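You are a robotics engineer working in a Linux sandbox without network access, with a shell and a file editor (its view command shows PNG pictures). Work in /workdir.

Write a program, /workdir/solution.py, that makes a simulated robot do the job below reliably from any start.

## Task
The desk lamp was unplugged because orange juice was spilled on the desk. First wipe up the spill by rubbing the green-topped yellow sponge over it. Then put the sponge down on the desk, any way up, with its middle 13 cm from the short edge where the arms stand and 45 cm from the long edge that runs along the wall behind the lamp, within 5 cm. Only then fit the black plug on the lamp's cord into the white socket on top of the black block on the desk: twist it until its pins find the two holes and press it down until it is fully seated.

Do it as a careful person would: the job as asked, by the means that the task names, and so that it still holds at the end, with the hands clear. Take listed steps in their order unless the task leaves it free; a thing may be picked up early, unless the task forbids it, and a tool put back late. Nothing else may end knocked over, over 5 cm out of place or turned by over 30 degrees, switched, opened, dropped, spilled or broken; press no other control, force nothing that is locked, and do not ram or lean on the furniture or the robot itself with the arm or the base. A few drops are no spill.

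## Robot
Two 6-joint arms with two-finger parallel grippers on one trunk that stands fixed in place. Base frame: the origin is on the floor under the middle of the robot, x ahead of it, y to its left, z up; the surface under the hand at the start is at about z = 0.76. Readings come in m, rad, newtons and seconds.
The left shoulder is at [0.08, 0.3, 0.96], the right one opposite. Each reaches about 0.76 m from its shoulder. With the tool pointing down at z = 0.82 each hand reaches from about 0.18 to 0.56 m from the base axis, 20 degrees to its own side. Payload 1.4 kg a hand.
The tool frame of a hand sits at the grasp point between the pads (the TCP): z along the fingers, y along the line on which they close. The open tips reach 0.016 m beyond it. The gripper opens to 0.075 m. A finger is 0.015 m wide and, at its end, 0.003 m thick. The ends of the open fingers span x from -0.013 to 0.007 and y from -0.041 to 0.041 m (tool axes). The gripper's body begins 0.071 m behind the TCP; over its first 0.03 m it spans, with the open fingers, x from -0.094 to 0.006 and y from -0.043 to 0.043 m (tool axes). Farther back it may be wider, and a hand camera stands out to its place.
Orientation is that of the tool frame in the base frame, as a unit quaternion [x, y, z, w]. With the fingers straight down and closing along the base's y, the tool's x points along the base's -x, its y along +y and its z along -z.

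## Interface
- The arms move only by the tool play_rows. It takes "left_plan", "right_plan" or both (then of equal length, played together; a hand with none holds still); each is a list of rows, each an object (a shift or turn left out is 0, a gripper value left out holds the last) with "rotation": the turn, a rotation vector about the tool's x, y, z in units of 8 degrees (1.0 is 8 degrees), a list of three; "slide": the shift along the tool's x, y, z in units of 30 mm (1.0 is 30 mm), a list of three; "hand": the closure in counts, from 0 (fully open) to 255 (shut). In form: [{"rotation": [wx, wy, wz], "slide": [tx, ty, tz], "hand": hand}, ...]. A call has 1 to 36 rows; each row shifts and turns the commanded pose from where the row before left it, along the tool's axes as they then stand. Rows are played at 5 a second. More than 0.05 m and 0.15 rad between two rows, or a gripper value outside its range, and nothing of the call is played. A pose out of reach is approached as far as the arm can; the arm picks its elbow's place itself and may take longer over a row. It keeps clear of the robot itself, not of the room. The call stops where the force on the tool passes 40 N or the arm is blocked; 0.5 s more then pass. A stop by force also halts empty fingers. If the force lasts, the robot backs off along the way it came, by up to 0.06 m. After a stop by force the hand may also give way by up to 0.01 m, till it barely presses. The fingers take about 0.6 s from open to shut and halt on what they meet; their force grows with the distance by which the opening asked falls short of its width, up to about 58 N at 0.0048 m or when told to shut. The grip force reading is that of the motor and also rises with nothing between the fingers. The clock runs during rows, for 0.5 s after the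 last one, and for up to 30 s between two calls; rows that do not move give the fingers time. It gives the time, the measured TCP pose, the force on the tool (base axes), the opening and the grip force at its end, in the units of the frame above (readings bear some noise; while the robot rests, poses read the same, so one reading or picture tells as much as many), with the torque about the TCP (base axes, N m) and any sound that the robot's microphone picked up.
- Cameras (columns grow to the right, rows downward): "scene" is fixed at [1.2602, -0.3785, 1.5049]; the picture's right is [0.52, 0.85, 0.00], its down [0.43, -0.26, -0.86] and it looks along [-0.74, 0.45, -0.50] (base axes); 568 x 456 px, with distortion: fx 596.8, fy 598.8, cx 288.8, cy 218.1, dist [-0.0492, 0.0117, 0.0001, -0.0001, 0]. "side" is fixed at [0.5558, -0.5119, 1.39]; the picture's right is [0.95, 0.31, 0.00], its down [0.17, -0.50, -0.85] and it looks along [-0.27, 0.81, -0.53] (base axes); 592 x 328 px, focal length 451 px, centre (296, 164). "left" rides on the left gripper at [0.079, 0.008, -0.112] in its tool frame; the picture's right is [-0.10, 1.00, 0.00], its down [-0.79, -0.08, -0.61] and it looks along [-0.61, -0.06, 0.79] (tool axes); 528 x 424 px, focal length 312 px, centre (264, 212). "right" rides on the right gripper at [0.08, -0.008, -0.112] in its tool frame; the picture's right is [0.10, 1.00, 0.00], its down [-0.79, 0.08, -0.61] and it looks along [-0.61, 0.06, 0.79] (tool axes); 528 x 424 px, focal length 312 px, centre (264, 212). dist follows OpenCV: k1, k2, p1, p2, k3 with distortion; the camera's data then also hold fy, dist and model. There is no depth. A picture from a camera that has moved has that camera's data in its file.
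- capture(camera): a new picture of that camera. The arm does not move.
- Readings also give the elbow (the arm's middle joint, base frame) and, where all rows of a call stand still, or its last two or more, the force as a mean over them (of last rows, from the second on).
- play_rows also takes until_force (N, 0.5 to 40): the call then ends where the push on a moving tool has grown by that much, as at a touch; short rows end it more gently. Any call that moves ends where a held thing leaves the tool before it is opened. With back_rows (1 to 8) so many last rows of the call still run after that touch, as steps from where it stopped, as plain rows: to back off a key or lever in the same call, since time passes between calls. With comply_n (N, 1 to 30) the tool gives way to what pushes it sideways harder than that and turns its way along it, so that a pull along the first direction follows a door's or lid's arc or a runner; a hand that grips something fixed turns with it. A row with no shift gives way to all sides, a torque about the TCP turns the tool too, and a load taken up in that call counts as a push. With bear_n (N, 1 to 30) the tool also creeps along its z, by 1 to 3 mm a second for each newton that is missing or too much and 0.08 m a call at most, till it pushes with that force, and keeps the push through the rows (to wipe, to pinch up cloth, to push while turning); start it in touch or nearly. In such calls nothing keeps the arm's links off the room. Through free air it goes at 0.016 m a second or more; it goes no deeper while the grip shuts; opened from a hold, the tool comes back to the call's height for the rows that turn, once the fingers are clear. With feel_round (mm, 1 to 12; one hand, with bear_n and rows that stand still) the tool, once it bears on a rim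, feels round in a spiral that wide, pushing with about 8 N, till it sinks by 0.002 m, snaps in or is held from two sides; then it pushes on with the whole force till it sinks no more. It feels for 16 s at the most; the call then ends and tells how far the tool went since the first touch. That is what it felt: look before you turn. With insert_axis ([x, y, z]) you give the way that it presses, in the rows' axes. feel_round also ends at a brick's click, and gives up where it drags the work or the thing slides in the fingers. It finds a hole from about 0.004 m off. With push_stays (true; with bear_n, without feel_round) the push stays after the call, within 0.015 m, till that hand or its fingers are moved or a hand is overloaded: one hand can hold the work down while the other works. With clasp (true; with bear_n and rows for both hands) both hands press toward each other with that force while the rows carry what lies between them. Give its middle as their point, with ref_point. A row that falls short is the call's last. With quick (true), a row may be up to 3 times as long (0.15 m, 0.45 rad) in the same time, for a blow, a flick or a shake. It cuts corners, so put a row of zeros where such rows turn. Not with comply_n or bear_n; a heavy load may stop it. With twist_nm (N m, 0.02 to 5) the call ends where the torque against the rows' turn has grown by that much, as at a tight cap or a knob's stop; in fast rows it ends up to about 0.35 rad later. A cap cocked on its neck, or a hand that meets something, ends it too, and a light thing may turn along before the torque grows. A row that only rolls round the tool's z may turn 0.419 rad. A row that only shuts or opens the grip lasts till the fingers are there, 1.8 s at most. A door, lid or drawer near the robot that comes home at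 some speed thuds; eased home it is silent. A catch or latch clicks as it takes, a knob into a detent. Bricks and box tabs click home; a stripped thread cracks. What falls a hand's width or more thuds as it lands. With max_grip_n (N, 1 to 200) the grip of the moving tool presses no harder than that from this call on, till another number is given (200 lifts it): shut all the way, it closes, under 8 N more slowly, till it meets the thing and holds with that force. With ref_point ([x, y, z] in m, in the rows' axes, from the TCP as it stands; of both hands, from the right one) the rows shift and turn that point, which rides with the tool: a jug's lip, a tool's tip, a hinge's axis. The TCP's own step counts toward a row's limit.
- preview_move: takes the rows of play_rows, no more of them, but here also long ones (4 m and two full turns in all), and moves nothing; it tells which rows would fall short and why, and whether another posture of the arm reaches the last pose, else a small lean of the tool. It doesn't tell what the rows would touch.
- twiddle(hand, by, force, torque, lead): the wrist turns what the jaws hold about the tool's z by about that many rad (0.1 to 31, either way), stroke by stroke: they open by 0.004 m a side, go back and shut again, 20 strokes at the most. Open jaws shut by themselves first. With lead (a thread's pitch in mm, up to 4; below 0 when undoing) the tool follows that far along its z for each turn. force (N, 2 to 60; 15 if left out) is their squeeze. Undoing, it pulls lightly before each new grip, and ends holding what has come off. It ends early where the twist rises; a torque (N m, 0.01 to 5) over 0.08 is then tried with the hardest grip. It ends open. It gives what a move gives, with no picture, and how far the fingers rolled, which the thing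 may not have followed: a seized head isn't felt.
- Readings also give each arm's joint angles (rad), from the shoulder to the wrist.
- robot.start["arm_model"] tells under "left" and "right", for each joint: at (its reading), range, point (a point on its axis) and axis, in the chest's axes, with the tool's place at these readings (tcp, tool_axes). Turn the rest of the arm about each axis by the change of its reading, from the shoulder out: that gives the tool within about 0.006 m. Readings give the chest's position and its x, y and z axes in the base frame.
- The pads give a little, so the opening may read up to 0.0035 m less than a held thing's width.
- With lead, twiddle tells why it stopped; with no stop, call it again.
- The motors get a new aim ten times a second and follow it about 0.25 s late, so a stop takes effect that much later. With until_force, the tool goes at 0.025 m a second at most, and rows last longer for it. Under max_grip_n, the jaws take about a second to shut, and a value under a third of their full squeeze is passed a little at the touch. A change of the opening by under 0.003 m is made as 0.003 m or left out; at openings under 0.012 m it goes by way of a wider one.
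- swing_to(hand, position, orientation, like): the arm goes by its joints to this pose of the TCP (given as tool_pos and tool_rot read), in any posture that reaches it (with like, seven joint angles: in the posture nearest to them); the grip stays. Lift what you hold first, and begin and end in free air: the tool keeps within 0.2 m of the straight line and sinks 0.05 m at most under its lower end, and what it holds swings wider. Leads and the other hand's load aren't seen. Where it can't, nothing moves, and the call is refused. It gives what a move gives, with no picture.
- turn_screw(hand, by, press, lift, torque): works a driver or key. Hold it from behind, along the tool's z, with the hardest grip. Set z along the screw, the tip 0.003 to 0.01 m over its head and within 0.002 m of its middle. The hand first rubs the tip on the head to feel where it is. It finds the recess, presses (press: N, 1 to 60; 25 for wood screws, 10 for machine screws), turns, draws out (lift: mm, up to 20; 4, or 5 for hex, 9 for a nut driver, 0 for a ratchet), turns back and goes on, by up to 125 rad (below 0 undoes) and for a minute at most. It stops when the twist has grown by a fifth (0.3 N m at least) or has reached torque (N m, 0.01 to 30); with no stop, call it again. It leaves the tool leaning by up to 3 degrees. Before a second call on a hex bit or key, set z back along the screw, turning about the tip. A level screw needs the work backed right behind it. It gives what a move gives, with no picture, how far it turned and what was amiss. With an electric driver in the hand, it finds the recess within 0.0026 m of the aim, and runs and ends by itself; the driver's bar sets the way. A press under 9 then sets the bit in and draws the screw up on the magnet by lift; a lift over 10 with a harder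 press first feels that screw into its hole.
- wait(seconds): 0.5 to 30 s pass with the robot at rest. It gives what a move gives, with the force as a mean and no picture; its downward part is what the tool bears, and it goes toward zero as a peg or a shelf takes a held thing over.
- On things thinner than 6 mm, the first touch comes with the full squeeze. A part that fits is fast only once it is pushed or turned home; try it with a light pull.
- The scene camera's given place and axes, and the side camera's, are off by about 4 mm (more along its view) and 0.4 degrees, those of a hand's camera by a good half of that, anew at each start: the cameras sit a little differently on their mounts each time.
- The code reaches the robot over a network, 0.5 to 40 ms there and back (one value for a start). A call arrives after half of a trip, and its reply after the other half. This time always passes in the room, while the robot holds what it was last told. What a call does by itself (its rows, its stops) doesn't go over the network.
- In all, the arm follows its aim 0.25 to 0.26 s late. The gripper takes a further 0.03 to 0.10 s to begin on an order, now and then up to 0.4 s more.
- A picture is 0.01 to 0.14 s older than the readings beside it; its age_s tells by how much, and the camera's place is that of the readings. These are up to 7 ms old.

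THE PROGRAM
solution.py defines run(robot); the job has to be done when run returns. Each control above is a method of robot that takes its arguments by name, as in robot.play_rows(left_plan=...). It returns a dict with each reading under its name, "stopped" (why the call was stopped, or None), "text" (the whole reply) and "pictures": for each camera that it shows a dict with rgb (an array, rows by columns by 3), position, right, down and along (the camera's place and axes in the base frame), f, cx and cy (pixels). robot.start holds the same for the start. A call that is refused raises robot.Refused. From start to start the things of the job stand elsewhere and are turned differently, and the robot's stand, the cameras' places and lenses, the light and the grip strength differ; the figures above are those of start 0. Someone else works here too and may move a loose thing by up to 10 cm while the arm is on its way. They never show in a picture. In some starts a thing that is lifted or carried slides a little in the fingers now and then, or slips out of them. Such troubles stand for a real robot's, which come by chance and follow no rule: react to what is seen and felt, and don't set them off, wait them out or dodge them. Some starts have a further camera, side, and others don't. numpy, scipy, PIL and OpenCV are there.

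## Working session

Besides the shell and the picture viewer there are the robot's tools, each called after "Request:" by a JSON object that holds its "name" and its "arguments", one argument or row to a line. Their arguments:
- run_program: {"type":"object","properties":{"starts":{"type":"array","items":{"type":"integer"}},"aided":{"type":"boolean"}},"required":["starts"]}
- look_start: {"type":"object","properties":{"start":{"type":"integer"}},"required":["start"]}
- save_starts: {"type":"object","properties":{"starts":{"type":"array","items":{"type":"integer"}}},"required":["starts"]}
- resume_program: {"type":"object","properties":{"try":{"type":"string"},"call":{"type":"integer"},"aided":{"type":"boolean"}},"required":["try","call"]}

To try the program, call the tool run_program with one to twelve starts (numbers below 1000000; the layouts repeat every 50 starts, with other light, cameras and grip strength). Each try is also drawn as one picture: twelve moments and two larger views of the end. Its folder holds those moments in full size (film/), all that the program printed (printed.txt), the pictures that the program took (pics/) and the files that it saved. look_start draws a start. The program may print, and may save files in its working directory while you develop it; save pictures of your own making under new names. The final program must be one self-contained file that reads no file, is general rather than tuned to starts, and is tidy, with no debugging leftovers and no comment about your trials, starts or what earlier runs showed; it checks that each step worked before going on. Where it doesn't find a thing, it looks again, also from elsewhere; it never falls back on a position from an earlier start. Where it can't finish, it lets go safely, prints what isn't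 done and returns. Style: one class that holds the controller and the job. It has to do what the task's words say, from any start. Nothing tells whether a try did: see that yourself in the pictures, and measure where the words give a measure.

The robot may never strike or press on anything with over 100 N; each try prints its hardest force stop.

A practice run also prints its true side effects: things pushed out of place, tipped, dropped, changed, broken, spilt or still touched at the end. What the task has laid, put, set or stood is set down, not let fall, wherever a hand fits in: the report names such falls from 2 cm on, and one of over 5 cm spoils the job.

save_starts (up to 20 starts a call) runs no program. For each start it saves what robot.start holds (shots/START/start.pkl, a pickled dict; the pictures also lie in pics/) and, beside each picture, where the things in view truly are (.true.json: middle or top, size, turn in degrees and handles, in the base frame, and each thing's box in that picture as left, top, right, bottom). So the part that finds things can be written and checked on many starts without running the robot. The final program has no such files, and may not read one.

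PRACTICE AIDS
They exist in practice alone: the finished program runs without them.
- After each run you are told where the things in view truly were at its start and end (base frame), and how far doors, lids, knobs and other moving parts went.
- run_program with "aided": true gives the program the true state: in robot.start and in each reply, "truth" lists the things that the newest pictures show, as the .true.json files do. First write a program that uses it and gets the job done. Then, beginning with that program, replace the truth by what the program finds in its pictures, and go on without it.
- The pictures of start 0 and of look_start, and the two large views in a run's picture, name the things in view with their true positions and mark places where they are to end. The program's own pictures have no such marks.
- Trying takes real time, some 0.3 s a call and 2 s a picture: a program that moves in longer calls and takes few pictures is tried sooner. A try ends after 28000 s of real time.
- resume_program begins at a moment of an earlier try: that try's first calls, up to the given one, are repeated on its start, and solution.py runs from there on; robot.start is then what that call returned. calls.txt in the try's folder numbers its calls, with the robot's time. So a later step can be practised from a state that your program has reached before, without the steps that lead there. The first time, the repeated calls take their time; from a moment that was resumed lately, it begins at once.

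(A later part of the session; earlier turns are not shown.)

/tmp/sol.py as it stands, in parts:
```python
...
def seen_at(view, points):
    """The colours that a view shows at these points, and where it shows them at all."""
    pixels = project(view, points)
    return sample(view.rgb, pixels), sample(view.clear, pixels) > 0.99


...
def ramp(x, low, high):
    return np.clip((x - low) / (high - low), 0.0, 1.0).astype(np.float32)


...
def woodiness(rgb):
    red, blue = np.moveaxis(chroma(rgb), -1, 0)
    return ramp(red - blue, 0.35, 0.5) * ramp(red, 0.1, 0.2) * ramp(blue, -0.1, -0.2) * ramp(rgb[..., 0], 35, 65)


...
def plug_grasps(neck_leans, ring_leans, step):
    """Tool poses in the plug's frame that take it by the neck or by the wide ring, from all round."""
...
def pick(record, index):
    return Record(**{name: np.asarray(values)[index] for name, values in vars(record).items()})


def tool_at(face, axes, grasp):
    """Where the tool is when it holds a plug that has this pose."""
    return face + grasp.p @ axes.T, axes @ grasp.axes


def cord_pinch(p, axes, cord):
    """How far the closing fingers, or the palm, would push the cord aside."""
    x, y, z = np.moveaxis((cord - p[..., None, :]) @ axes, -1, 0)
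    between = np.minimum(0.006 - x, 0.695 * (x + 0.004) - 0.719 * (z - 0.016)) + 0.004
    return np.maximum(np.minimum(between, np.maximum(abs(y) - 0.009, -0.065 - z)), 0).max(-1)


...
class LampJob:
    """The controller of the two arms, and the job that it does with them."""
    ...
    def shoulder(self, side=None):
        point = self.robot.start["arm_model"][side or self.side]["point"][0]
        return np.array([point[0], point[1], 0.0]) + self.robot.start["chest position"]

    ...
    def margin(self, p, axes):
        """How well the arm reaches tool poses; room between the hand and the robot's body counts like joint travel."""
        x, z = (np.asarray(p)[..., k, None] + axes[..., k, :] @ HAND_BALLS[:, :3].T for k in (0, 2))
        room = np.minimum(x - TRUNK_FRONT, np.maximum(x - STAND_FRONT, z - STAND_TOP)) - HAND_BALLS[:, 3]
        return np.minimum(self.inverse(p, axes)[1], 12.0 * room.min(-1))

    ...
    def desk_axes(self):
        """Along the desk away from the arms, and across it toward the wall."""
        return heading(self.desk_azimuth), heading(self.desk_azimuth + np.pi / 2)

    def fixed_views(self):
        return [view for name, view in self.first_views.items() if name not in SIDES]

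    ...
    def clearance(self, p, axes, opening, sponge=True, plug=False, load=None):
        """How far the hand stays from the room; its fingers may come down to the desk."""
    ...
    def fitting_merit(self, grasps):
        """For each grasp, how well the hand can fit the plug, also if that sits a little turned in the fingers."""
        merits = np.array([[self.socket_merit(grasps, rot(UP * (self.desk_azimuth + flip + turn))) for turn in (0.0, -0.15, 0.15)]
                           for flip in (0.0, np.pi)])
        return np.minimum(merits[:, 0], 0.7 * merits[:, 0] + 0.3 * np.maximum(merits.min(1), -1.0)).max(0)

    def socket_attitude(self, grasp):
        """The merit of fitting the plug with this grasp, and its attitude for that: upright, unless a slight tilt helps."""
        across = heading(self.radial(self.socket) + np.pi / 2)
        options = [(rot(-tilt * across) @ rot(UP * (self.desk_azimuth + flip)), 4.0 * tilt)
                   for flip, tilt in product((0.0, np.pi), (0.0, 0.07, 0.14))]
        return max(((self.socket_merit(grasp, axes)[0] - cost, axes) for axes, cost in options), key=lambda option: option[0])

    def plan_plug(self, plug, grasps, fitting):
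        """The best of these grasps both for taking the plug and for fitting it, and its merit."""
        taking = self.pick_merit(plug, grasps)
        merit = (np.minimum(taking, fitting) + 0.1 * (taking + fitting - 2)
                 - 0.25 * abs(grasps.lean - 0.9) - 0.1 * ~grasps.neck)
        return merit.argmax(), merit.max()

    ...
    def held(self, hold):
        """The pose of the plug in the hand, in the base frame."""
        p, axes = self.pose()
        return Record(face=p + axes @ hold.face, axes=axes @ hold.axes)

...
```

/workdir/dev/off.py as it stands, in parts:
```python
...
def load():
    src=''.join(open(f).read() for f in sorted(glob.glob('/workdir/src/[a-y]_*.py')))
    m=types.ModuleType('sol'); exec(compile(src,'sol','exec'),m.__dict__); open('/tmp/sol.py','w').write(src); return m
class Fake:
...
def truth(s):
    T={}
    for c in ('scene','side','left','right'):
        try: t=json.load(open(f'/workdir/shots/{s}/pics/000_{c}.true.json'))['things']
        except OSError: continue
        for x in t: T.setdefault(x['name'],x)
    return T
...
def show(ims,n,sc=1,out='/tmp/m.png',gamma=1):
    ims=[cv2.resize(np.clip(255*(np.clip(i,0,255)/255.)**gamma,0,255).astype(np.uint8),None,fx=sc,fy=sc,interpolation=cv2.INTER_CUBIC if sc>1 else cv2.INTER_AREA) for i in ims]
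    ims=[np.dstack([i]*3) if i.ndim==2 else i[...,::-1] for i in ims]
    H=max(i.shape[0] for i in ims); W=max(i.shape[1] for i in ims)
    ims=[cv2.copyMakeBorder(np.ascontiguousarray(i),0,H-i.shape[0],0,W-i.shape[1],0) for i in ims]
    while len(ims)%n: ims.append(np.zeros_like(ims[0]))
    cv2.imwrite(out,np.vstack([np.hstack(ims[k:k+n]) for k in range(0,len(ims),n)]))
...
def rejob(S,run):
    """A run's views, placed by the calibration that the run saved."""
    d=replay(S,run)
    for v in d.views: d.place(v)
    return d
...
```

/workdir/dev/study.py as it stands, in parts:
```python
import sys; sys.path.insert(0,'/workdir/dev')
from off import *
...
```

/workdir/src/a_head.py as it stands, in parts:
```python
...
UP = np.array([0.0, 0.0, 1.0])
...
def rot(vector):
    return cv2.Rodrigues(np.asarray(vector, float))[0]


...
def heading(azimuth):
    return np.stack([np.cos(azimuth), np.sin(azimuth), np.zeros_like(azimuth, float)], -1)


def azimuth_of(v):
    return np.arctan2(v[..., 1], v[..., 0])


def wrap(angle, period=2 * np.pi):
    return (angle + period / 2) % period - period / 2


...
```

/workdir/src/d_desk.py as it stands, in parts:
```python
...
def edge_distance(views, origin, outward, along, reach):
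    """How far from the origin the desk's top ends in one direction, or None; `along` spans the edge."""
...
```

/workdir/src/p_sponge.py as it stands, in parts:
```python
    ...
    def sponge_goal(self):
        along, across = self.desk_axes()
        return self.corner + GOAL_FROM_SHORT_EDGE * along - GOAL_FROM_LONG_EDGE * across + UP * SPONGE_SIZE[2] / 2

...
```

View /workdir/runs/038_start46/film.png

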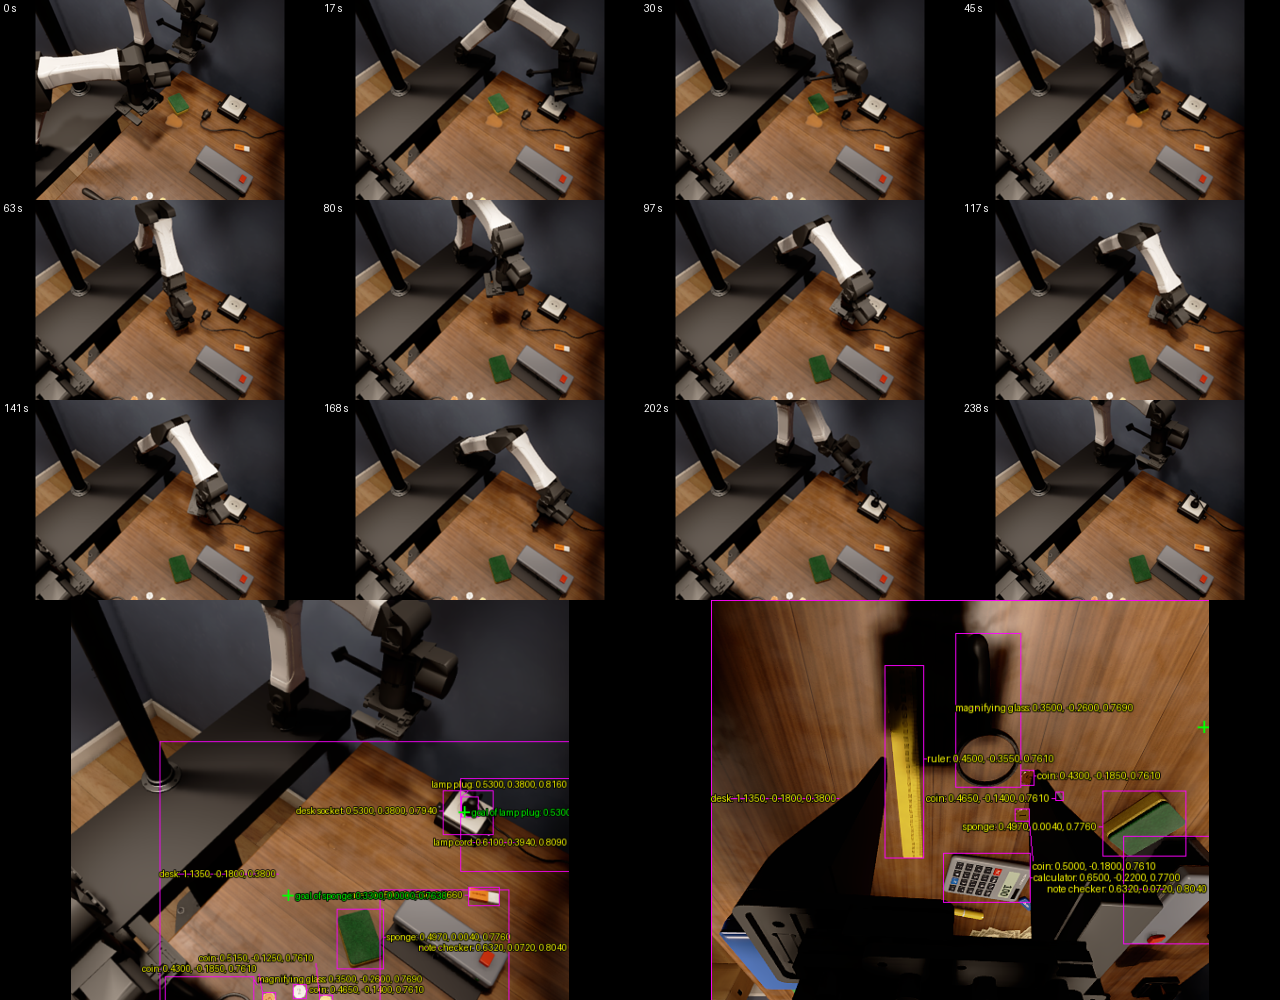

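```bash
cd /workdir && cat src/d_desk.py; cat > /tmp/t51.py <<'EOF'
import sys; sys.path.insert(0,'/workdir/dev')
from off import *
S=load(); np.set_printoptions(precision=3,suppress=True,linewidth=200)
d=rejob(S,sys.argv[1]); print(d.corner,d.socket,[v.call for v in d.views][:12])
along,across=d.desk_axes(); o=np.r_[d.socket[:2],0.76]
ims=[]
pts=o+np.linspace(0.1,0.6,250)[None,:,None]*-along+np.linspace(-0.5,0.03,265)[:,None,None]*across
V=[v for v in d.views if v.call<24]+d.fixed_views()
for v in V:
    rgb,seen=S.seen_at(v,pts); ims.append(rgb*seen[...,None])
    print(getattr(v,'call','fixed'),S.edge_distance([v],o,-along,np.outer(np.linspace(-0.5,0.03,60),across),(0.1,0.6)))
show(ims,5)
EOF
python3 /tmp/t51.py 038_start46
```

```text
# ------------------------------------------------------ desk, sponge and spill

def lemon(rgb):
    """How much more green a colour has than the desk's wood; the juice has some, the sponge much."""
    return WOOD_CHROMA.mean() - chroma(rgb).mean(-1)


def woodiness(rgb):
    red, blue = np.moveaxis(chroma(rgb), -1, 0)
    return ramp(red - blue, 0.35, 0.5) * ramp(red, 0.1, 0.2) * ramp(blue, -0.1, -0.2) * ramp(rgb[..., 0], 35, 65)


def bulky_things(views, points):
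    """The cells of a grid on the desk that things wider than a hand cover."""
    wood, weight = gather(views, points, woodiness)
    covered = ((wood + 0.3) / (weight + 1) < 0.3).astype(np.uint8)
    return cv2.morphologyEx(covered, cv2.MORPH_OPEN, np.ones((11, 11))) > 0


def box_distance(points, middle, yaw, half):
    beyond = abs((points - middle) @ rot(UP * yaw)) - half
    return np.linalg.norm(np.maximum(beyond, 0), axis=-1) + np.minimum(beyond.max(-1), 0)


def edge_distance(views, origin, outward, along, reach):
    """How far from the origin the desk's top ends in one direction, or None; `along` spans the edge."""
    depths = np.arange(*reach, 0.002)
    points = origin + depths[:, None, None] * outward + along
    total, weight = np.zeros((2, len(depths)))
    for view in views:
        rgb, seen = seen_at(view, points)
        level = np.log(rgb + 10)
        step = abs(np.roll(level, 3, 0) + np.roll(level, 2, 0) - np.roll(level, -2, 0) - np.roll(level, -3, 0)).mean(-1)
        wood = woodiness(np.roll(rgb, 5, 0))
        seen &= np.roll(seen, 5, 0) & np.roll(seen, -3, 0)
        count = seen.sum(1)
        sharp = maximum_filter1d((ramp(step, 0.08, 0.4) * wood * seen).sum(1) / np.maximum(count, 1), 5)
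        total += sharp * np.minimum(count, 25)
        weight += np.minimum(count, 25)
    score = gaussian_filter1d(total / (weight + 15), 2)[5:-5]
    crests = np.nonzero((score == maximum_filter1d(score, 21)) & (score > max(0.25, 0.6 * score.max())))[0]
    return depths[5 + crests[0]] if len(crests) else None


def sponge_corners(middle, yaw, shrink=0.0):
    corners = np.array(list(product((-1, 1), repeat=3))) * (SPONGE_SIZE / 2 - [shrink, shrink, 0.001])
    return middle + corners @ rot(UP * yaw).T


def fit_sponge(view, guess, span):
    """The middle and the long axis' azimuth of the sponge that lies near a guess, or None."""
    cell, z = 0.001, DESK_Z + SPONGE_SIZE[2] / 2
    points = level_grid([guess[0], guess[1], z], span + 0.08, cell)
    rgb, seen = seen_at(view, points)
    mask = (((blur(lemon(rgb), 1.0) > 0.27) | (blur(greenness(rgb), 1.0) > 0.3)) & seen).astype(np.uint8)
    mask = cv2.morphologyEx(cv2.morphologyEx(mask, cv2.MORPH_CLOSE, np.ones((9, 9))), cv2.MORPH_OPEN, np.ones((9, 9)))
    count, labels, stats, _ = cv2.connectedComponentsWithStats(mask)
    if count < 2 or stats[1:, 4].max() * cell ** 2 < 0.002:
        return None
    cells = np.nonzero(labels == 1 + stats[1:, 4].argmax())
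    directions = heading(np.linspace(0, 2 * np.pi, 72, endpoint=False))
    reach = points[cells] @ directions.T
    judged = seen & ((blur(rgb.max(-1), 1.0) > 25) | (mask > 0))
    inside = cv2.erode(judged.astype(np.uint8), np.ones((9, 9)), borderValue=0)[cells][reach.argmax(0)] > 0
    if inside.sum() < 30:
        return None

    def misfit(x):
        corners = on_plane(view, project(view, sponge_corners([x[0], x[1], z], x[2], SPONGE_ROUNDING)), z)
        return (((corners @ directions.T).max(0) + SPONGE_ROUNDING + x[3] - reach.max(0)) / 0.001)[inside]

    fit = min((least_squares(misfit, [*points[cells].mean(0)[:2], yaw, 0.0], x_scale=[0.01, 0.01, 0.2, 0.01], loss="soft_l1")
               for yaw in np.arange(4) * np.pi / 4), key=lambda fit: fit.cost)
    if abs(fit.fun).mean() > 2.5 or abs(fit.x[3]) > 0.006:
        return None
    return Record(middle=np.r_[fit.x[:2], z], yaw=fit.x[2])


def juice_map(views, points, sponge):
    """For each point of a level grid, how much yellower than the wood it looks, and how well it is seen."""
    total, weight = np.zeros((2,) + points.shape[:2], np.float32)
    for view in views:
        rgb, seen = seen_at(view, points)
        tint = blur(lemon(rgb), 1.0)
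        other = (abs(blur(chroma(rgb), 1.0) - WOOD_CHROMA).max(-1) > 0.38) | (tint > 0.24) | (rgb[..., 1] < 45)
        if sponge is not None:
            outline = np.zeros(view.clear.shape, np.float32)
            corners = project(view, sponge_corners(sponge.middle, sponge.yaw, -0.005))
            cv2.fillConvexPoly(outline, cv2.convexHull(np.rint(corners).astype(np.int32)), 1.0)
            other |= sample(outline, project(view, points)) > 0
        good = (cv2.erode((seen & ~other).astype(np.uint8), np.ones((3, 3))) > 0) & (rgb.max(-1) < 253)
        if good.sum() > 500:
            light = np.log(rgb[..., 1] + 3)
            tint += 0.12 * np.clip(light - np.median(light[good]), -0.4, 0.3)
            total += np.clip(tint - np.median(tint[good]), -0.05, 0.15) * good
            weight += good
    return total / np.maximum(weight, 1), weight


def find_juice(views, points, allowed, sponge, least):
    """The points of a level grid that the largest puddle covers; none if it has less than this area."""
    cell = np.linalg.norm(points[0, 1] - points[0, 0])
    tint, _ = juice_map(views, points, sponge)
    mask = cv2.morphologyEx(((tint > 0.06) & allowed).astype(np.uint8), cv2.MORPH_OPEN, np.ones((3, 3)))
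    count, labels, stats, _ = cv2.connectedComponentsWithStats(mask)
    if count < 2 or stats[1:, 4].max() * cell ** 2 < least:
        return np.zeros((0, 3))
    return points[labels == 1 + stats[1:, 4].argmax()]
[0.361 0.44  0.76 ] [0.526 0.37  0.805] [4, 7, 10, 13, 16, 19, 22, 27, 30, 33, 36, 41]
4 None
7 None
10 None
13 None
16 None
19 0.3320000000000002
22 None
fixed 0.16600000000000006
fixed 0.31800000000000017
```

View /tmp/m.png

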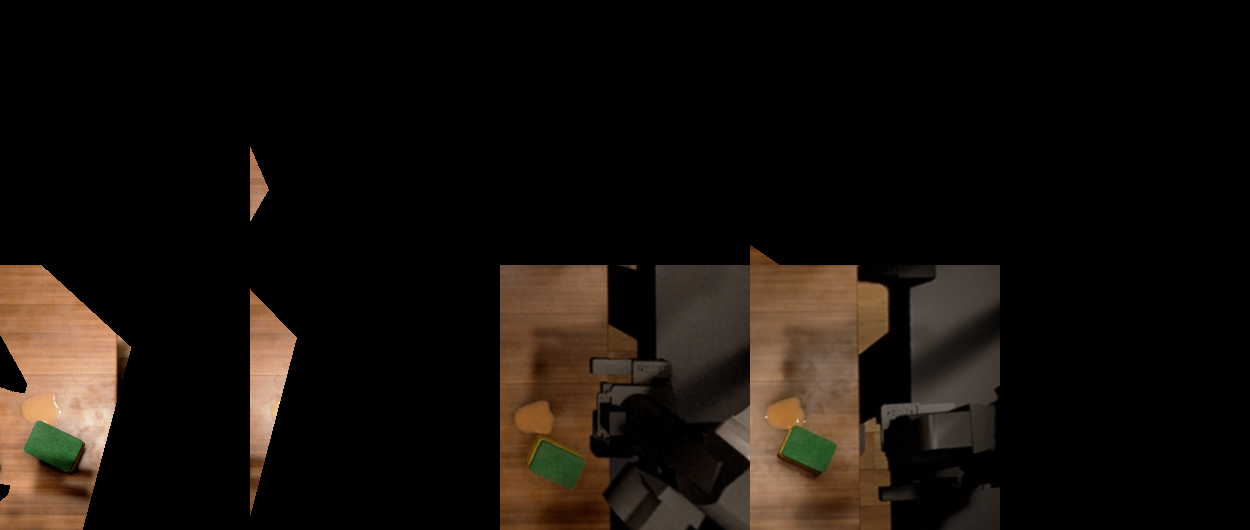

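```bash
cd /workdir && cat > /tmp/t52.py <<'EOF'
import sys; sys.path.insert(0,'/workdir/dev')
from off import *
from scipy.ndimage import *
import os
S=load(); np.set_printoptions(precision=3,suppress=True,linewidth=200)
def score_of(views, origin, outward, along, reach, k):
    depths = np.arange(*reach, 0.002)
    points = origin + depths[:, None, None] * outward + along
    total, weight = np.zeros((2, len(depths)))
    for view in views:
        rgb, seen = S.seen_at(view, points)
        level = np.log(rgb + 10)
        step = abs(np.roll(level, 3, 0) + np.roll(level, 2, 0) - np.roll(level, -2, 0) - np.roll(level, -3, 0)).mean(-1)
        wood = S.woodiness(np.roll(rgb, 5, 0))
        seen &= np.roll(seen, 5, 0) & np.roll(seen, -3, 0)
        count = seen.sum(1)
        sharp = maximum_filter1d((((1+k)*S.ramp(step, 0.08, 0.4)-k) * wood * seen).sum(1) / np.maximum(count, 1), 5)
        total += sharp * np.minimum(count, 25)
        weight += np.minimum(count, 25)
    return depths[5:-5],gaussian_filter1d(total / (weight + 15), 2)[5:-5]
cases=[]
for r in sorted(glob.glob('runs/03[4-9]_start*')):
    try: d=rejob(S,r[5:])
    except Exception as e: continue
    if d.corner is None: continue
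    cases.append((r[5:],[v for v in d.views if v.call<25]+d.fixed_views(),np.r_[d.socket[:2],0.76],d.desk_azimuth))
for s in range(50):
    d=S.LampJob(Fake(s)); t=truth(s)['desk socket']; cases.append((s,d.fixed_views(),np.r_[t['centre'][:2],0.76],np.radians(t['yaw'])))
beside = np.r_[np.linspace(-0.28, -0.09, 35), np.linspace(0.11, 0.22, 25)]
for k in (0,0.5,1.0):
  for name in ('short','long'):
    R=[]
    for n,V,o,az in cases:
        a,c=S.heading(az),S.heading(az+np.pi/2)
        if name=='short': D,sc=score_of(V,o,-a,np.outer(np.linspace(-0.5,0.03,60),c),(0.1,0.6),k); e=0.33
        else: D,sc=score_of(V,o,c,np.outer(beside,a),(0.04,0.3),k); e=0.07
        R.append((sc[abs(D-e)<0.02].max(),sc[D<e-0.025].max(initial=-1),sc[D>e+0.025].max(),n))
    for part in (R[:-50],R[-50:]):
        A=np.array([r[:3] for r in part]); print(k,name,len(part),'true min',np.sort(A[:,0])[:4],'before max',np.sort(A[:,1])[-3:],'beyond/true max',np.sort(A[:,2]/A[:,0].clip(0.01))[-3:])
EOF
python3 /tmp/t52.py
```

```text
0 short 30 true min [0.441 0.456 0.547 0.555] before max [0.266 0.268 0.287] beyond/true max [0.513 0.527 0.765]
0 short 50 true min [0.437 0.477 0.491 0.495] before max [0.375 0.377 0.431] beyond/true max [0.648 0.705 0.827]
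0 long 30 true min [0.752 0.776 0.776 0.794] before max [-1. -1. -1.] beyond/true max [0.198 0.203 0.204]
0 long 50 true min [0.599 0.602 0.612 0.614] before max [-1. -1. -1.] beyond/true max [0.51  0.518 0.55 ]
0.5 short 30 true min [0.356 0.377 0.51  0.518] before max [0.04  0.047 0.05 ] beyond/true max [0.542 0.564 0.838]
0.5 short 50 true min [0.358 0.428 0.43  0.436] before max [0.186 0.205 0.276] beyond/true max [0.733 0.8   0.942]
0.5 long 30 true min [0.737 0.767 0.768 0.777] before max [-1. -1. -1.] beyond/true max [0.196 0.204 0.205]
0.5 long 50 true min [0.531 0.576 0.576 0.578] before max [-1. -1. -1.] beyond/true max [0.513 0.525 0.575]
1.0 short 30 true min [0.27  0.299 0.429 0.473] before max [-0.121 -0.103 -0.081] beyond/true max [0.673 0.727 0.943]
1.0 short 50 true min [0.28  0.356 0.365 0.369] before max [0.018 0.042 0.121] beyond/true max [0.916 0.928 1.096]
1.0 long 30 true min [0.726 0.748 0.758 0.759] before max [-1. -1. -1.] beyond/true max [0.195 0.205 0.206]
1.0 long 50 true min [0.466 0.541 0.542 0.547] before max [-1. -1. -1.] beyond/true max [0.518 0.531 0.593]
```

```bash
cd /workdir && python3 - <<'EOF'
def sub(f,a,b,n=1):
    s=open(f).read(); assert s.count(a)>=1,(f,a); open(f,'w').write(s.replace(a,b) if n==0 else s.replace(a,b,n))
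sub('src/d_desk.py','(ramp(step, 0.08, 0.4) * wood * seen)','((2 * ramp(step, 0.08, 0.4) - 1) * wood * seen)')
sub('src/d_desk.py','max(0.25, 0.6 * score.max())','max(0.2, 0.6 * score.max())')
EOF
python3 dev/rep.py 038 22 40 | grep -v -e sponge -e juice -e wiped -e 'put goal' | cut -c1-150 | awk 'NR<=32 || (NR>72 && NR<110)'
```

```text
== 22
 46 plug [704.9 98.0 778.1] tilt 1 pins 87 match 0.88 sure 0.33 n5 ([0.704, 0.106, 0.789], 89.0, 1)
111 plug [704.6 98.1 778.2] tilt 1 pins 85 match 0.87 sure 0.31 n5 ([0.704, 0.106, 0.789], 89.0, 1)
111 shift 0.83 [611.0 173.9 779.0] tilt 1
111 take True 63 merit 1.00
124 took p [694.7 97.3 813.7] az 25 lean 65 F [-0.2, -0.4, 0.8] w 0.0246 ([0.704, 0.107, 0.79], 89.0, 1)
127 ! stopped in row 6 (left hand): the held thing left the tool; the comman []
131 laid p [567.0 181.3 890.2] az -6 lean 60 F [-0.2, 1.1, -3.5] w 0.0421 ([0.632, 0.161, 0.778], 31.0, 90)
141 plug [627.3 164.0 776.3] tilt 88 pins 31 match 0.84 sure 0.46 n3 ([0.632, 0.161, 0.778], 31.0, 90)
141 shift -0.85 [602.8 160.3 778.0] tilt 88
141 take False 110 merit 0.37
159 took p [631.6 155.3 784.1] az -58 lean 31 F [-2.1, 1.0, 2.6] w 0.0349 ([0.638, 0.16, 0.778], 32.0, 90)
172 laid p [588.9 163.4 891.4] az 59 lean 33 F [1.6, 0.1, -2.3] w 0.0519 ([0.606, 0.171, 0.781], 113.0, 64)
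192 plug [600.0 158.2 773.6] tilt 63 pins 113 match 0.84 sure 0.14 n5 ([0.606, 0.171, 0.781], 113.0, 64)
192 shift 0.71 [605.6 187.3 776.0] tilt 63
192 take False 110 merit 1.00
207 took p [603.4 160.4 781.8] az 38 lean 48 F [-1.2, 0.8, 0.6] w 0.0346 ([0.609, 0.169, 0.781], 114.0, 64)
219 laid p [593.1 213.9 888.6] az -68 lean 46 F [-2.5, -0.8, -2.1] w 0.0517 ([0.6, 0.207, 0.781], 74.0, 60)
239 plug [591.1 201.1 774.1] tilt 60 pins 78 match 0.79 sure 0.19 n5 ([0.6, 0.207, 0.781], 74.0, 60)
239 shift 0.81 [598.1 213.0 775.5] tilt 60
239 take False 100 merit 1.00
253 took p [593.1 202.2 781.7] az -2 lean 43 F [-4.4, 0.4, 1.8] w 0.0346 ([0.6, 0.208, 0.781], 74.0, 60)
265 laid p [587.2 237.7 890.3] az -62 lean 39 F [3.3, 0.0, -1.5] w 0.0517 ([0.598, 0.219, 0.781], 68.0, 60)
275 plug [589.0 214.1 774.4] tilt 59 pins 71 match 0.84 sure 0.69 n3 ([0.598, 0.219, 0.781], 68.0, 60)
275 shift 0.85 [597.4 224.8 775.4] tilt 59
275 take False 100 merit 1.00
291 took p [590.3 212.6 781.5] az -9 lean 43 F [-5.2, 1.2, 2.5] w 0.0349 ([0.598, 0.219, 0.781], 68.0, 60)
305 laid p [586.7 251.8 891.5] az -70 lean 40 F [-7.3, -1.5, -1.9] w 0.0518 ([0.597, 0.231, 0.781], 67.0, 60)
315 plug [588.3 226.6 774.6] tilt 59 pins 71 match 0.83 sure 0.98 n3 ([0.597, 0.231, 0.781], 67.0, 60)
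315 shift 0.85 [595.1 234.6 775.4] tilt 59
315 take False 100 merit 1.00
327 took p [589.7 225.0 783.0] az -22 lean 44 F [-2.8, 0.2, 1.6] w 0.0349 ([0.598, 0.23, 0.781], 68.0, 59)
618 take False 110 merit 1.00
638 took p [592.2 176.4 783.2] az 2 lean 35 F [-3.5, 0.9, 1.4] w 0.0349 ([0.598, 0.182, 0.78], 92.0, 78)
650 laid p [577.3 161.4 888.3] az 45 lean 34 F [-1.6, 0.8, -3.2] w 0.0518 ([0.589, 0.177, 0.779], 93.0, 82)

== 40
 36 plug [511.2 101.0 777.2] tilt 73 pins 54 match 0.69 sure 0.44 n3 ([0.521, 0.091, 0.78], -120.0, 75)
 91 plug [512.6 101.4 775.8] tilt 74 pins 54 match 0.75 sure 0.59 n3 ([0.521, 0.091, 0.78], -120.0, 75)
 91 shift 0.77 [512.4 82.6 777.3] tilt 74
 91 take False 110 merit 1.00
103 took p [515.4 97.4 783.8] az -39 lean 37 F [-4.5, 1.9, 0.9] w 0.0348 ([0.522, 0.091, 0.78], -122.0, 75)
115 laid p [494.7 76.5 891.4] az 35 lean 36 F [-3.9, 4.1, -1.7] w 0.052 ([0.52, 0.078, 0.778], -109.0, 90)
125 plug [510.2 86.3 776.5] tilt 89 pins 71 match 0.80 sure 0.55 n3 ([0.52, 0.078, 0.778], -109.0, 90)
125 shift 0.71 [520.1 65.9 778.0] tilt 89
125 take False 110 merit 1.00
137 took p [517.1 83.8 783.1] az -19 lean 22 F [-3.8, 1.0, 0.4] w 0.0344 ([0.521, 0.078, 0.778], -109.0, 90)
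149 ! ['left hand out of reach, approached as far as the arm can: ro']
149 laid p [517.0 62.0 868.5] az 72 lean 22 F [-10.2, 6.4, -0.9] w 0.0524 ([0.528, 0.057, 0.778], -81.0, 90)
159 plug [518.0 59.6 776.9] tilt 88 pins 100 match 0.80 sure 0.42 n3 ([0.528, 0.057, 0.778], -81.0, 90)
159 shift 0.71 [528.2 47.2 778.0] tilt 88
159 take False 110 merit 0.88
170 took p [523.0 60.5 782.6] az 10 lean 25 F [-2.3, 0.3, 1.1] w 0.0348 ([0.53, 0.055, 0.778], -80.0, 90)
182 laid p [520.5 40.8 901.3] az 69 lean 25 F [-7.8, 6.1, -2.3] w 0.0516 ([0.527, 0.045, 0.778], -73.0, 88)
191 plug [516.8 46.2 777.0] tilt 87 pins 107 match 0.83 sure 0.73 n3 ([0.527, 0.045, 0.778], -73.0, 88)
191 shift 0.68 [455.4 219.0 778.0] tilt 87
191 take False 110 merit 1.00
202 took p [519.4 47.1 783.3] az 17 lean 23 F [-5.9, 3.9, 1.1] w 0.0348 ([0.528, 0.044, 0.778], -72.0, 89)
214 laid p [448.6 210.1 890.8] az 77 lean 24 F [-1.3, 1.5, -2.3] w 0.0516 ([0.444, 0.221, 0.778], -18.0, 89)
225 plug [438.7 214.1 776.0] tilt 89 pins 162 match 0.85 sure 0.55 n3 ([0.444, 0.221, 0.778], -18.0, 89)
225 shift 0.68 [438.7 214.1 778.0] tilt 89
225 take True 80 merit 0.84
237 took p [446.5 240.7 783.2] az 73 lean 19 F [3.1, 0.6, 0.0] w 0.0244 ([0.444, 0.22, 0.778], -18.0, 90)
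248 laid p [427.9 252.6 893.6] az 72 lean 30 F [0.8, -0.9, -2.7] w 0.0424 ([0.45, 0.216, 0.778], -19.0, 89)
259 plug [443.6 209.8 776.8] tilt 88 pins 160 match 0.84 sure 0.62 n3 ([0.45, 0.216, 0.778], -19.0, 89)
259 shift 0.67 [447.7 209.0 778.0] tilt 88
259 take True 55 merit 0.74
270 took p [450.2 243.1 785.4] az 72 lean 43 F [-2.5, -0.5, 2.5] w 0.0244 ([0.449, 0.214, 0.778], -20.0, 89)
282 ! ['left hand out of reach, approached as far as the arm can: ro']
```

View /workdir/runs/038_start22/film.png

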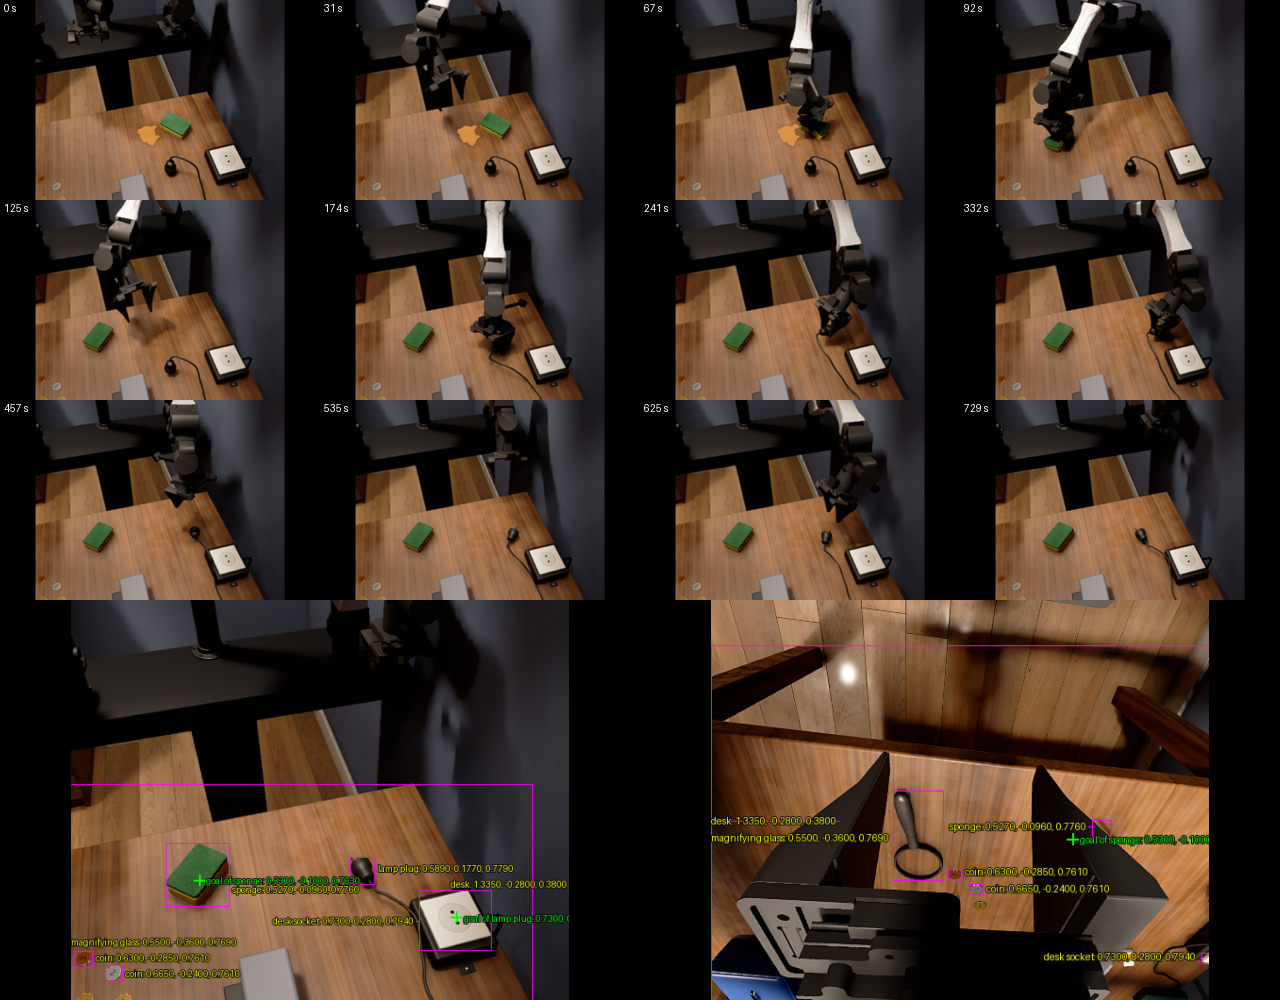

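```bash
cd /workdir && cat > /tmp/t53.py <<'EOF'
import sys; sys.path.insert(0,'/workdir/dev')
from off import *
S=load(); np.set_printoptions(precision=0,suppress=True,linewidth=200)
def desc(d,face,A):
    a=A[:,2]; x=A[:,0]; side=np.cross(S.UP,a); side/=max(np.linalg.norm(side),1e-9); up=np.cross(a,side)
    m=(face+0.016*a-d.socket)@S.rot(S.UP*d.desk_azimuth)*1000
    t=np.degrees(np.arccos(np.clip(a[2],-1,1)))
    if t<20: return '(%4.0f %4.0f z%3.0f) UP%2.0f pins %4.0f     '%(m[0],m[1],m[2]+45,t,np.degrees(S.azimuth_of(x)-d.desk_azimuth)%180)
    return '(%4.0f %4.0f z%3.0f) t%3.0f h%4.0f roll%4.0f'%(m[0],m[1],m[2]+45,t,np.degrees(S.wrap(S.azimuth_of(a)-d.desk_azimuth)),np.degrees(S.wrap(np.arctan2(x@up,x@side),np.pi)))
for run in sys.argv[1:]:
    start,log,cal=pickle.load(open(f'runs/{run}/log.pkl','rb')); d=S.LampJob(Fake(start)); vars(d).update(cal)
    d.side=min(S.SIDES,key=lambda side:np.linalg.norm(d.socket-d.shoulder(side))); hold=None; prev=None; print(run); line=''
    for i,(name,k,r) in enumerate(log):
        if name=='note':
            if 'plug' in k:
                if line: print(line,'->',desc(d,k['plug']['face'],k['plug']['axes']))
                line=''; before=desc(d,k['plug']['face'],k['plug']['axes']); hold=None
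            if 'hold' in k: hold=S.Record(**k['hold'])
        elif name=='play_rows':
            rows=k.get(d.side+'_plan',[])
            if hold and rows and rows[0].get('hand',255)<255:
                h=d.held(hold); line='%4d %s | %s'%(i,before,desc(d,h.face,h.axes)); hold=None
            d.state=r
EOF
python3 /tmp/t53.py 038_start22 038_start11 038_start40 038_start7 038_start46 037_start4 037_start12 037_start31 037_start32 037_start37 037_start39 037_start5
```

```text
038_start22
 128 ( -26 -175 z 34) UP 1 pins   85      | (-122  -98 z 44) UP 1 pins   55      -> ( -95 -124 z 17) t 88 h -60 roll  39
 169 ( -95 -124 z 17) t 88 h -60 roll  39 | (-119 -100 z 21) t 88 h  60 roll  -8 -> (-119 -107 z 21) t 63 h  37 roll -28
 216 (-119 -107 z 21) t 63 h  37 roll -28 | (-119  -98 z 23) t 63 h -69 roll -28 -> (-126  -73 z 22) t 60 h  -0 roll -22
 262 (-126  -73 z 22) t 60 h  -0 roll -22 | (-125  -71 z 24) t 60 h -60 roll -22 -> (-129  -62 z 23) t 59 h  -8 roll -21
 302 (-129  -62 z 23) t 59 h  -8 roll -21 | (-130  -59 z 25) t 59 h -68 roll -21 -> (-130  -52 z 23) t 59 h -18 roll  -2
 337 (-130  -52 z 23) t 59 h -18 roll  -2 | (-128  -49 z 25) t 59 h -63 roll  -2 -> (-129  -54 z 23) t 61 h -24 roll   2
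 372 (-129  -54 z 23) t 61 h -24 roll   2 | (-128  -54 z 23) t 61 h -69 roll   2 -> (-129  -53 z 22) t 62 h -29 roll  15
 400 (-129  -53 z 22) t 62 h -29 roll  15 | (-134  -55 z 58) t 62 h -52 roll  14 -> (-132  -58 z 23) t 58 h -24 roll   7
 434 (-132  -58 z 23) t 58 h -24 roll   7 | (-133  -58 z 24) t 58 h -69 roll   7 -> (-134  -62 z 21) t 67 h -24 roll  10
 469 (-134  -62 z 21) t 67 h -24 roll  10 | (-132  -59 z 22) t 67 h -84 roll  10 -> (-130  -67 z 17) t 89 h -41 roll  52
 517 (-130  -67 z 17) t 89 h -41 roll  52 | (-119  -98 z 20) t 89 h  64 roll   6 -> (-121 -105 z 20) t 72 h  27 roll -17
 556 (-121 -105 z 20) t 72 h  27 roll -17 | (-121 -102 z 22) t 72 h -78 roll -17 -> (-124  -92 z 17) t 89 h -29 roll  19
 601 (-124  -92 z 17) t 89 h -29 roll  19 | (-121  -89 z 19) t 89 h  46 roll  19 -> (-127  -96 z 19) t 76 h   2 roll   1
038_start11
 127 (  14 -154 z 35) UP 1 pins  114      | (-119 -101 z 36) UP 1 pins  114      -> ( -65 -134 z 17) t 88 h -51 roll  67
 176 ( -65 -134 z 17) t 88 h -51 roll  67 | (-112  -93 z 20) t 90 h-111 roll  68 -> ( -79  -88 z 18) t 89 h -79 roll   2
 265 ( -65  -85 z 17) t 89 h -82 roll -77 | (-112  -96 z 20) t 89 h-111 roll -76 -> ( -62  -83 z 17) t 89 h -90 roll -68
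 317 ( -62  -83 z 17) t 89 h -90 roll -68 | (-115  -97 z 20) t 90 h-104 roll -67 -> ( -91  -86 z 17) t 90 h -77 roll   0
 408 ( -78  -83 z 17) t 89 h -82 roll -74 | (-115  -96 z 19) t 90 h-111 roll -73 -> ( -63  -81 z 17) t 88 h -91 roll -65
 465 ( -63  -81 z 17) t 88 h -91 roll -65 | (-120 -103 z 16) t105 h-102 roll -74 -> ( -61  -83 z 17) t 89 h -89 roll -61
 517 ( -61  -83 z 17) t 89 h -89 roll -61 | (-119 -102 z 18) t 89 h-103 roll -58 -> ( -72  -83 z 18) t 89 h -87 roll -65
 568 ( -72  -83 z 18) t 89 h -87 roll -65 | (-119 -102 z 18) t 89 h-101 roll -62 -> ( -61  -84 z 17) t 89 h -88 roll -24
 702 ( -73  -92 z 16) t103 h -79 roll -60 | (-117 -101 z 17) t104 h-107 roll -57 -> ( -72  -81 z 16) t104 h -91 roll -68
038_start40
 112 ( -56 -244 z 20) t 74 h -39 roll   6 | ( -56 -245 z 23) t 74 h  37 roll   6 -> ( -56 -254 z 17) t 89 h -20 roll   4
 146 ( -56 -254 z 17) t 89 h -20 roll   4 | ( -55 -255 z 19) t 89 h  70 roll   3 -> ( -48 -273 z 17) t 88 h   9 roll  14
 179 ( -48 -273 z 17) t 88 h   9 roll  14 | ( -46 -275 z 20) t 88 h  69 roll  14 -> ( -50 -285 z 18) t 87 h  16 roll  11
 211 ( -50 -285 z 18) t 87 h  16 roll  11 | (-123 -101 z 17) t 87 h  76 roll  11 -> (-136 -105 z 16) t 89 h  72 roll -26
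 245 (-136 -105 z 16) t 89 h  72 roll -26 | (-137 -105 z 20) t 88 h  72 roll -71 -> (-131 -109 z 17) t 88 h  70 roll -22
 279 (-131 -109 z 17) t 88 h  70 roll -22 | (-132 -109 z 22) t 89 h  85 roll  24 -> (-141 -113 z 17) t 87 h  76 roll -20
 315 (-141 -113 z 17) t 87 h  76 roll -20 | (-140 -112 z 21) t 87 h  76 roll -66 -> (-130 -116 z 17) t 89 h  75 roll -27
 352 (-130 -116 z 17) t 89 h  75 roll -27 | (-130 -113 z 22) t 89 h  90 roll  19 -> (-138 -114 z 16) t 88 h  79 roll -20
 391 (-138 -114 z 16) t 88 h  79 roll -20 | (-139 -114 z 20) t 88 h  78 roll -66 -> (-131 -118 z 17) t 88 h  76 roll -27
 460 (-132 -118 z 17) t 88 h  75 roll -26 | (-127 -118 z 21) t 88 h  75 roll -73 -> (-117 -122 z 17) t 88 h  76 roll -10
038_start7
038_start46
 104 ( -80 -107 z 15) t 90 h -88 roll  -0 | (-119  -99 z 21) t 88 h -73 roll -16 -> (-115  -98 z 16) t 89 h -71 roll  -4
 151 (-115  -98 z 16) t 89 h -71 roll  -4 | (   0   -2 z 67) UP 1 pins  180      -> (  -2    1 z 67) UP 1 pins    0     
037_start4
037_start12
 116 ( -11 -163 z 15) t105 h 120 roll   7 | (-119 -101 z 17) t105 h  89 roll   6 -> (-109 -121 z 15) t 89 h  82 roll  14
037_start31
 110 (-115 -129 z 17) t 89 h 115 roll  -4 | (-113 -130 z 39) UP 1 pins  127      -> (-113 -126 z 22) t 49 h 103 roll  -2
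 153 (-113 -126 z 22) t 49 h 103 roll  -2 | (-112 -129 z 26) t 47 h 107 roll  -7 -> (-116 -127 z 23) t 51 h 113 roll -14
037_start32
 107 ( -26 -224 z 21) t 54 h -45 roll  12 | ( -66 -171 z 52) t 54 h -55 roll  11 -> ( -42 -214 z 17) t 87 h -64 roll  22
 158 ( -42 -214 z 17) t 87 h -64 roll  22 | (-120  -99 z 18) t 87 h -79 roll  22 -> (-117 -101 z 16) t 88 h -77 roll  37
 230 (-117 -101 z 16) t 88 h -77 roll  37 | (-115 -101 z 34) UP 7 pins  108      -> ( -91 -151 z 16) t 89 h -68 roll  22
 279 ( -91 -151 z 16) t 89 h -68 roll  22 | ( -86 -151 z 39) UP 1 pins  112      -> ( -84 -152 z 32) UP 4 pins   86     
037_start37
 114 ( -87 -135 z 17) t 84 h 126 roll  -3 | ( -79 -148 z 19) t 84 h  96 roll  -3 -> ( -79 -147 z 19) t 84 h  99 roll  -7
037_start39
 106 ( -62 -124 z 16) t 90 h -90 roll -11 | ( -61 -124 z 35) UP 1 pins  112      -> ( -60  -99 z 18) t 82 h 100 roll -22
 145 ( -60  -99 z 18) t 82 h 100 roll -22 | ( -80 -148 z 22) t 82 h 100 roll -21 -> ( -77 -138 z 15) t103 h 105 roll -12
 195 ( -77 -138 z 15) t103 h 105 roll -12 | (   0   -5 z 67) UP 3 pins    3      -> (   2    2 z 74) UP 4 pins    0     
 270 (   2    2 z 74) UP 4 pins    0      | (  -1   -2 z 65) UP 3 pins    0      -> (  -1    1 z 66) UP 1 pins  180     
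037_start5
 141 (  24 -155 z 34) UP 1 pins   95      | (  23 -153 z 36) UP 3 pins  105      -> (  22 -152 z 34) UP 1 pins  101     
 190 (  22 -152 z 34) UP 1 pins  101      | (  24 -152 z 36) UP 3 pins  106      -> (  23 -152 z 34) UP 2 pins  104     
```

```bash
cd /workdir && cat > /tmp/t54.py <<'EOF'
import sys; sys.path.insert(0,'/workdir/dev')
from off import *
S=load(); np.set_printoptions(precision=2,suppress=True,linewidth=200)
def plugs(run):
    start,log,cal=pickle.load(open(f'runs/{run}/log.pkl','rb')); d=S.LampJob(Fake(start)); vars(d).update(cal)
    d.side=min(S.SIDES,key=lambda side:np.linalg.norm(d.socket-d.shoulder(side)))
    d.sponge=S.Record(middle=d.sponge_goal(),yaw=0.0)
    return d,[S.Record(**k['plug']) for name,k,r in log if name=='note' and 'plug' in k]
def terms(d,plug,g):
    p,axes=S.tool_at(plug.face,plug.axes,g); before=p-S.APPROACH*axes[:,2]
    way=np.stack([p,before,before+0.04*S.UP])
    return 'az %.0f lean %.0f reach %s clear %s cord %.0f'%(np.degrees(S.azimuth_of(axes[:,2])),np.degrees(np.arccos(-axes[2,2])),d.margin(np.stack([p,before,p+0.04*S.UP]),axes),1000*d.clearance(way,axes,g.opening),1000*S.cord_pinch(p,axes,plug.cord))
if __name__=='__main__':
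  G=S.plug_grasps(S.NECK_LEANS,range(25,71,5),5)
  for run in sys.argv[1:]:
    d,P=plugs(run); fit=d.fitting_merit(G); k=fit>-1; g=S.pick(G,k); fit=fit[k]; print(run,'socket r %.3f'%np.linalg.norm((d.socket-d.shoulder())[:2]),'fit max %.2f'%fit.max())
    for plug in P[:4]:
        i,m=d.plan_plug(plug,g,fit); gi=S.pick(g,i); mm,A=d.socket_attitude(S.pick(gi,np.newaxis)); p,ax=S.tool_at(d.socket,A,gi)
        print('  %.2f'%m,'neck' if gi.neck else 'ring','%.0f'%np.degrees(gi.lean),'fit %.2f/%.2f az %.0f'%(fit[i],mm,np.degrees(S.azimuth_of(ax[:,2]))),'pick',terms(d,plug,gi))
EOF
python3 /tmp/t54.py 038_start22 038_start11 038_start7 038_start40 037_start32 037_start12 037_start31 037_start39
```

```text
038_start22 socket r 0.672 fit max 0.99
  -0.18 neck 63 fit 0.04/0.66 az 38 pick az -55 lean 63 reach [0.38 0.63 0.35] clear [11.31 29.22 60.78] cord 26
  -2.46 neck 75 fit -0.77/-0.67 az -35 pick az 45 lean 93 reach [-0.34 -0.33 -0.23] clear [-36.49 -38.64  -8.69] cord 0
  0.19 neck 72 fit 0.35/0.93 az 45 pick az -62 lean 67 reach [0.56 0.52 0.56] clear [9.46 9.52 9.52] cord 0
  -3.49 neck 80 fit -0.75/-0.64 az 55 pick az -82 lean 57 reach [-0.46 -0.51 -0.48] clear [12.22 -0.43 -0.43] cord 0
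038_start11 socket r 0.663 fit max 0.99
  0.11 neck 65 fit 0.32/0.89 az 45 pick az -20 lean 64 reach [0.58 0.89 0.57] clear [ 9.38 26.76 66.76] cord 16
  -6.91 neck 80 fit -0.74/-0.64 az 55 pick az 55 lean 33 reach [-1.04 -1.04 -1.07] clear [ 4.42 37.94 69.64] cord 0
  -0.25 neck 65 fit 0.54/0.96 az -30 pick az 39 lean 64 reach [0.48 0.56 0.51] clear [-0.15 17.49 57.49] cord 1
  -0.59 neck 72 fit 0.35/0.93 az 50 pick az 28 lean 64 reach [0.75 0.72 0.76] clear [-1.53 16.1  56.1 ] cord 4
038_start7 socket r 0.741 fit max 1.00
  -0.75 neck 68 fit -0.41/0.71 az 15 pick az -49 lean 68 reach [0.13 0.39 0.09] clear [-2.76 11.95 51.95] cord 0
038_start40 socket r 0.519 fit max 0.99
  -2.92 neck 80 fit -0.76/-0.66 az 76 pick az -95 lean 11 reach [-0.34 -0.38 -0.4 ] clear [-7.    6.98 32.15] cord 2
  -5.83 neck 80 fit -0.76/-0.66 az 76 pick az -147 lean 14 reach [-0.79 -0.88 -0.83] clear [-13.31  -5.22  21.35] cord 1
  -1.36 neck 80 fit -0.58/-0.57 az 16 pick az -91 lean 61 reach [0.28 0.23 0.3 ] clear [-0.93 18.28 27.89] cord 35
  -1.26 neck 80 fit -0.62/-0.61 az 46 pick az -88 lean 35 reach [0.16 0.2  0.07] clear [-7.    2.96 21.25] cord 2
037_start32 socket r 0.570 fit max 0.99
  -0.88 ring 70 fit 0.36/0.95 az -29 pick az 52 lean 64 reach [0.2  0.08 0.2 ] clear [-4.89 12.35 26.42] cord 0
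  -1.40 neck 70 fit -0.24/0.08 az -34 pick az 47 lean 76 reach [0.28 0.24 0.28] clear [-9.96 -8.91 24.38] cord 0
  0.89 neck 55 fit 0.92/0.92 az 66 pick az 86 lean 35 reach [0.42 0.26 0.32] clear [12.16 45.08 68.79] cord 0
  -1.05 ring 70 fit 0.33/0.91 az 76 pick az 93 lean 20 reach [ 0.2  -0.12  0.1 ] clear [10.44 35.32 55.16] cord 0
037_start12 socket r 0.580 fit max 0.99
  -0.67 neck 65 fit 0.92/0.92 az 65 pick az -35 lean 43 reach [-0.08 -0.04 -0.08] clear [-2.29 10.25 44.01] cord 0
  0.86 neck 63 fit 0.92/0.92 az 65 pick az -77 lean 29 reach [0.69 0.58 0.59] clear [10.32 34.58 63.53] cord 0
037_start31 socket r 0.672 fit max 0.99
  -0.18 neck 70 fit 0.35/0.93 az 45 pick az 0 lean 52 reach [0.09 0.08 0.09] clear [ 0.59 25.37 65.37] cord 0
  0.96 neck 55 fit 0.98/0.98 az 10 pick az -11 lean 62 reach [0.83 0.78 0.94] clear [16.23 34.82 74.82] cord 0
  0.92 neck 60 fit 0.96/0.96 az 25 pick az 4 lean 63 reach [0.79 0.76 0.88] clear [16.61 34.49 74.49] cord 0
037_start39 socket r 0.477 fit max 1.00
  0.13 neck 55 fit 0.35/0.93 az -40 pick az 49 lean 50 reach [0.69 0.68 0.69] clear [ 2.81 28.49 59.86] cord 0
  0.41 neck 75 fit 0.90/0.91 az 75 pick az -4 lean 36 reach [0.6  0.59 0.6 ] clear [ 5.63 36.05 64.24] cord 0
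  0.48 ring 65 fit 0.90/0.90 az 80 pick az -45 lean 44 reach [0.31 0.39 0.31] clear [ 6.84 35.51 63.83] cord 0
  0.99 neck 50 fit 1.00/1.00 az 10 pick az 8 lean 48 reach [1.   0.9  1.06] clear [ 34.51  61.19 101.19] cord 0
```

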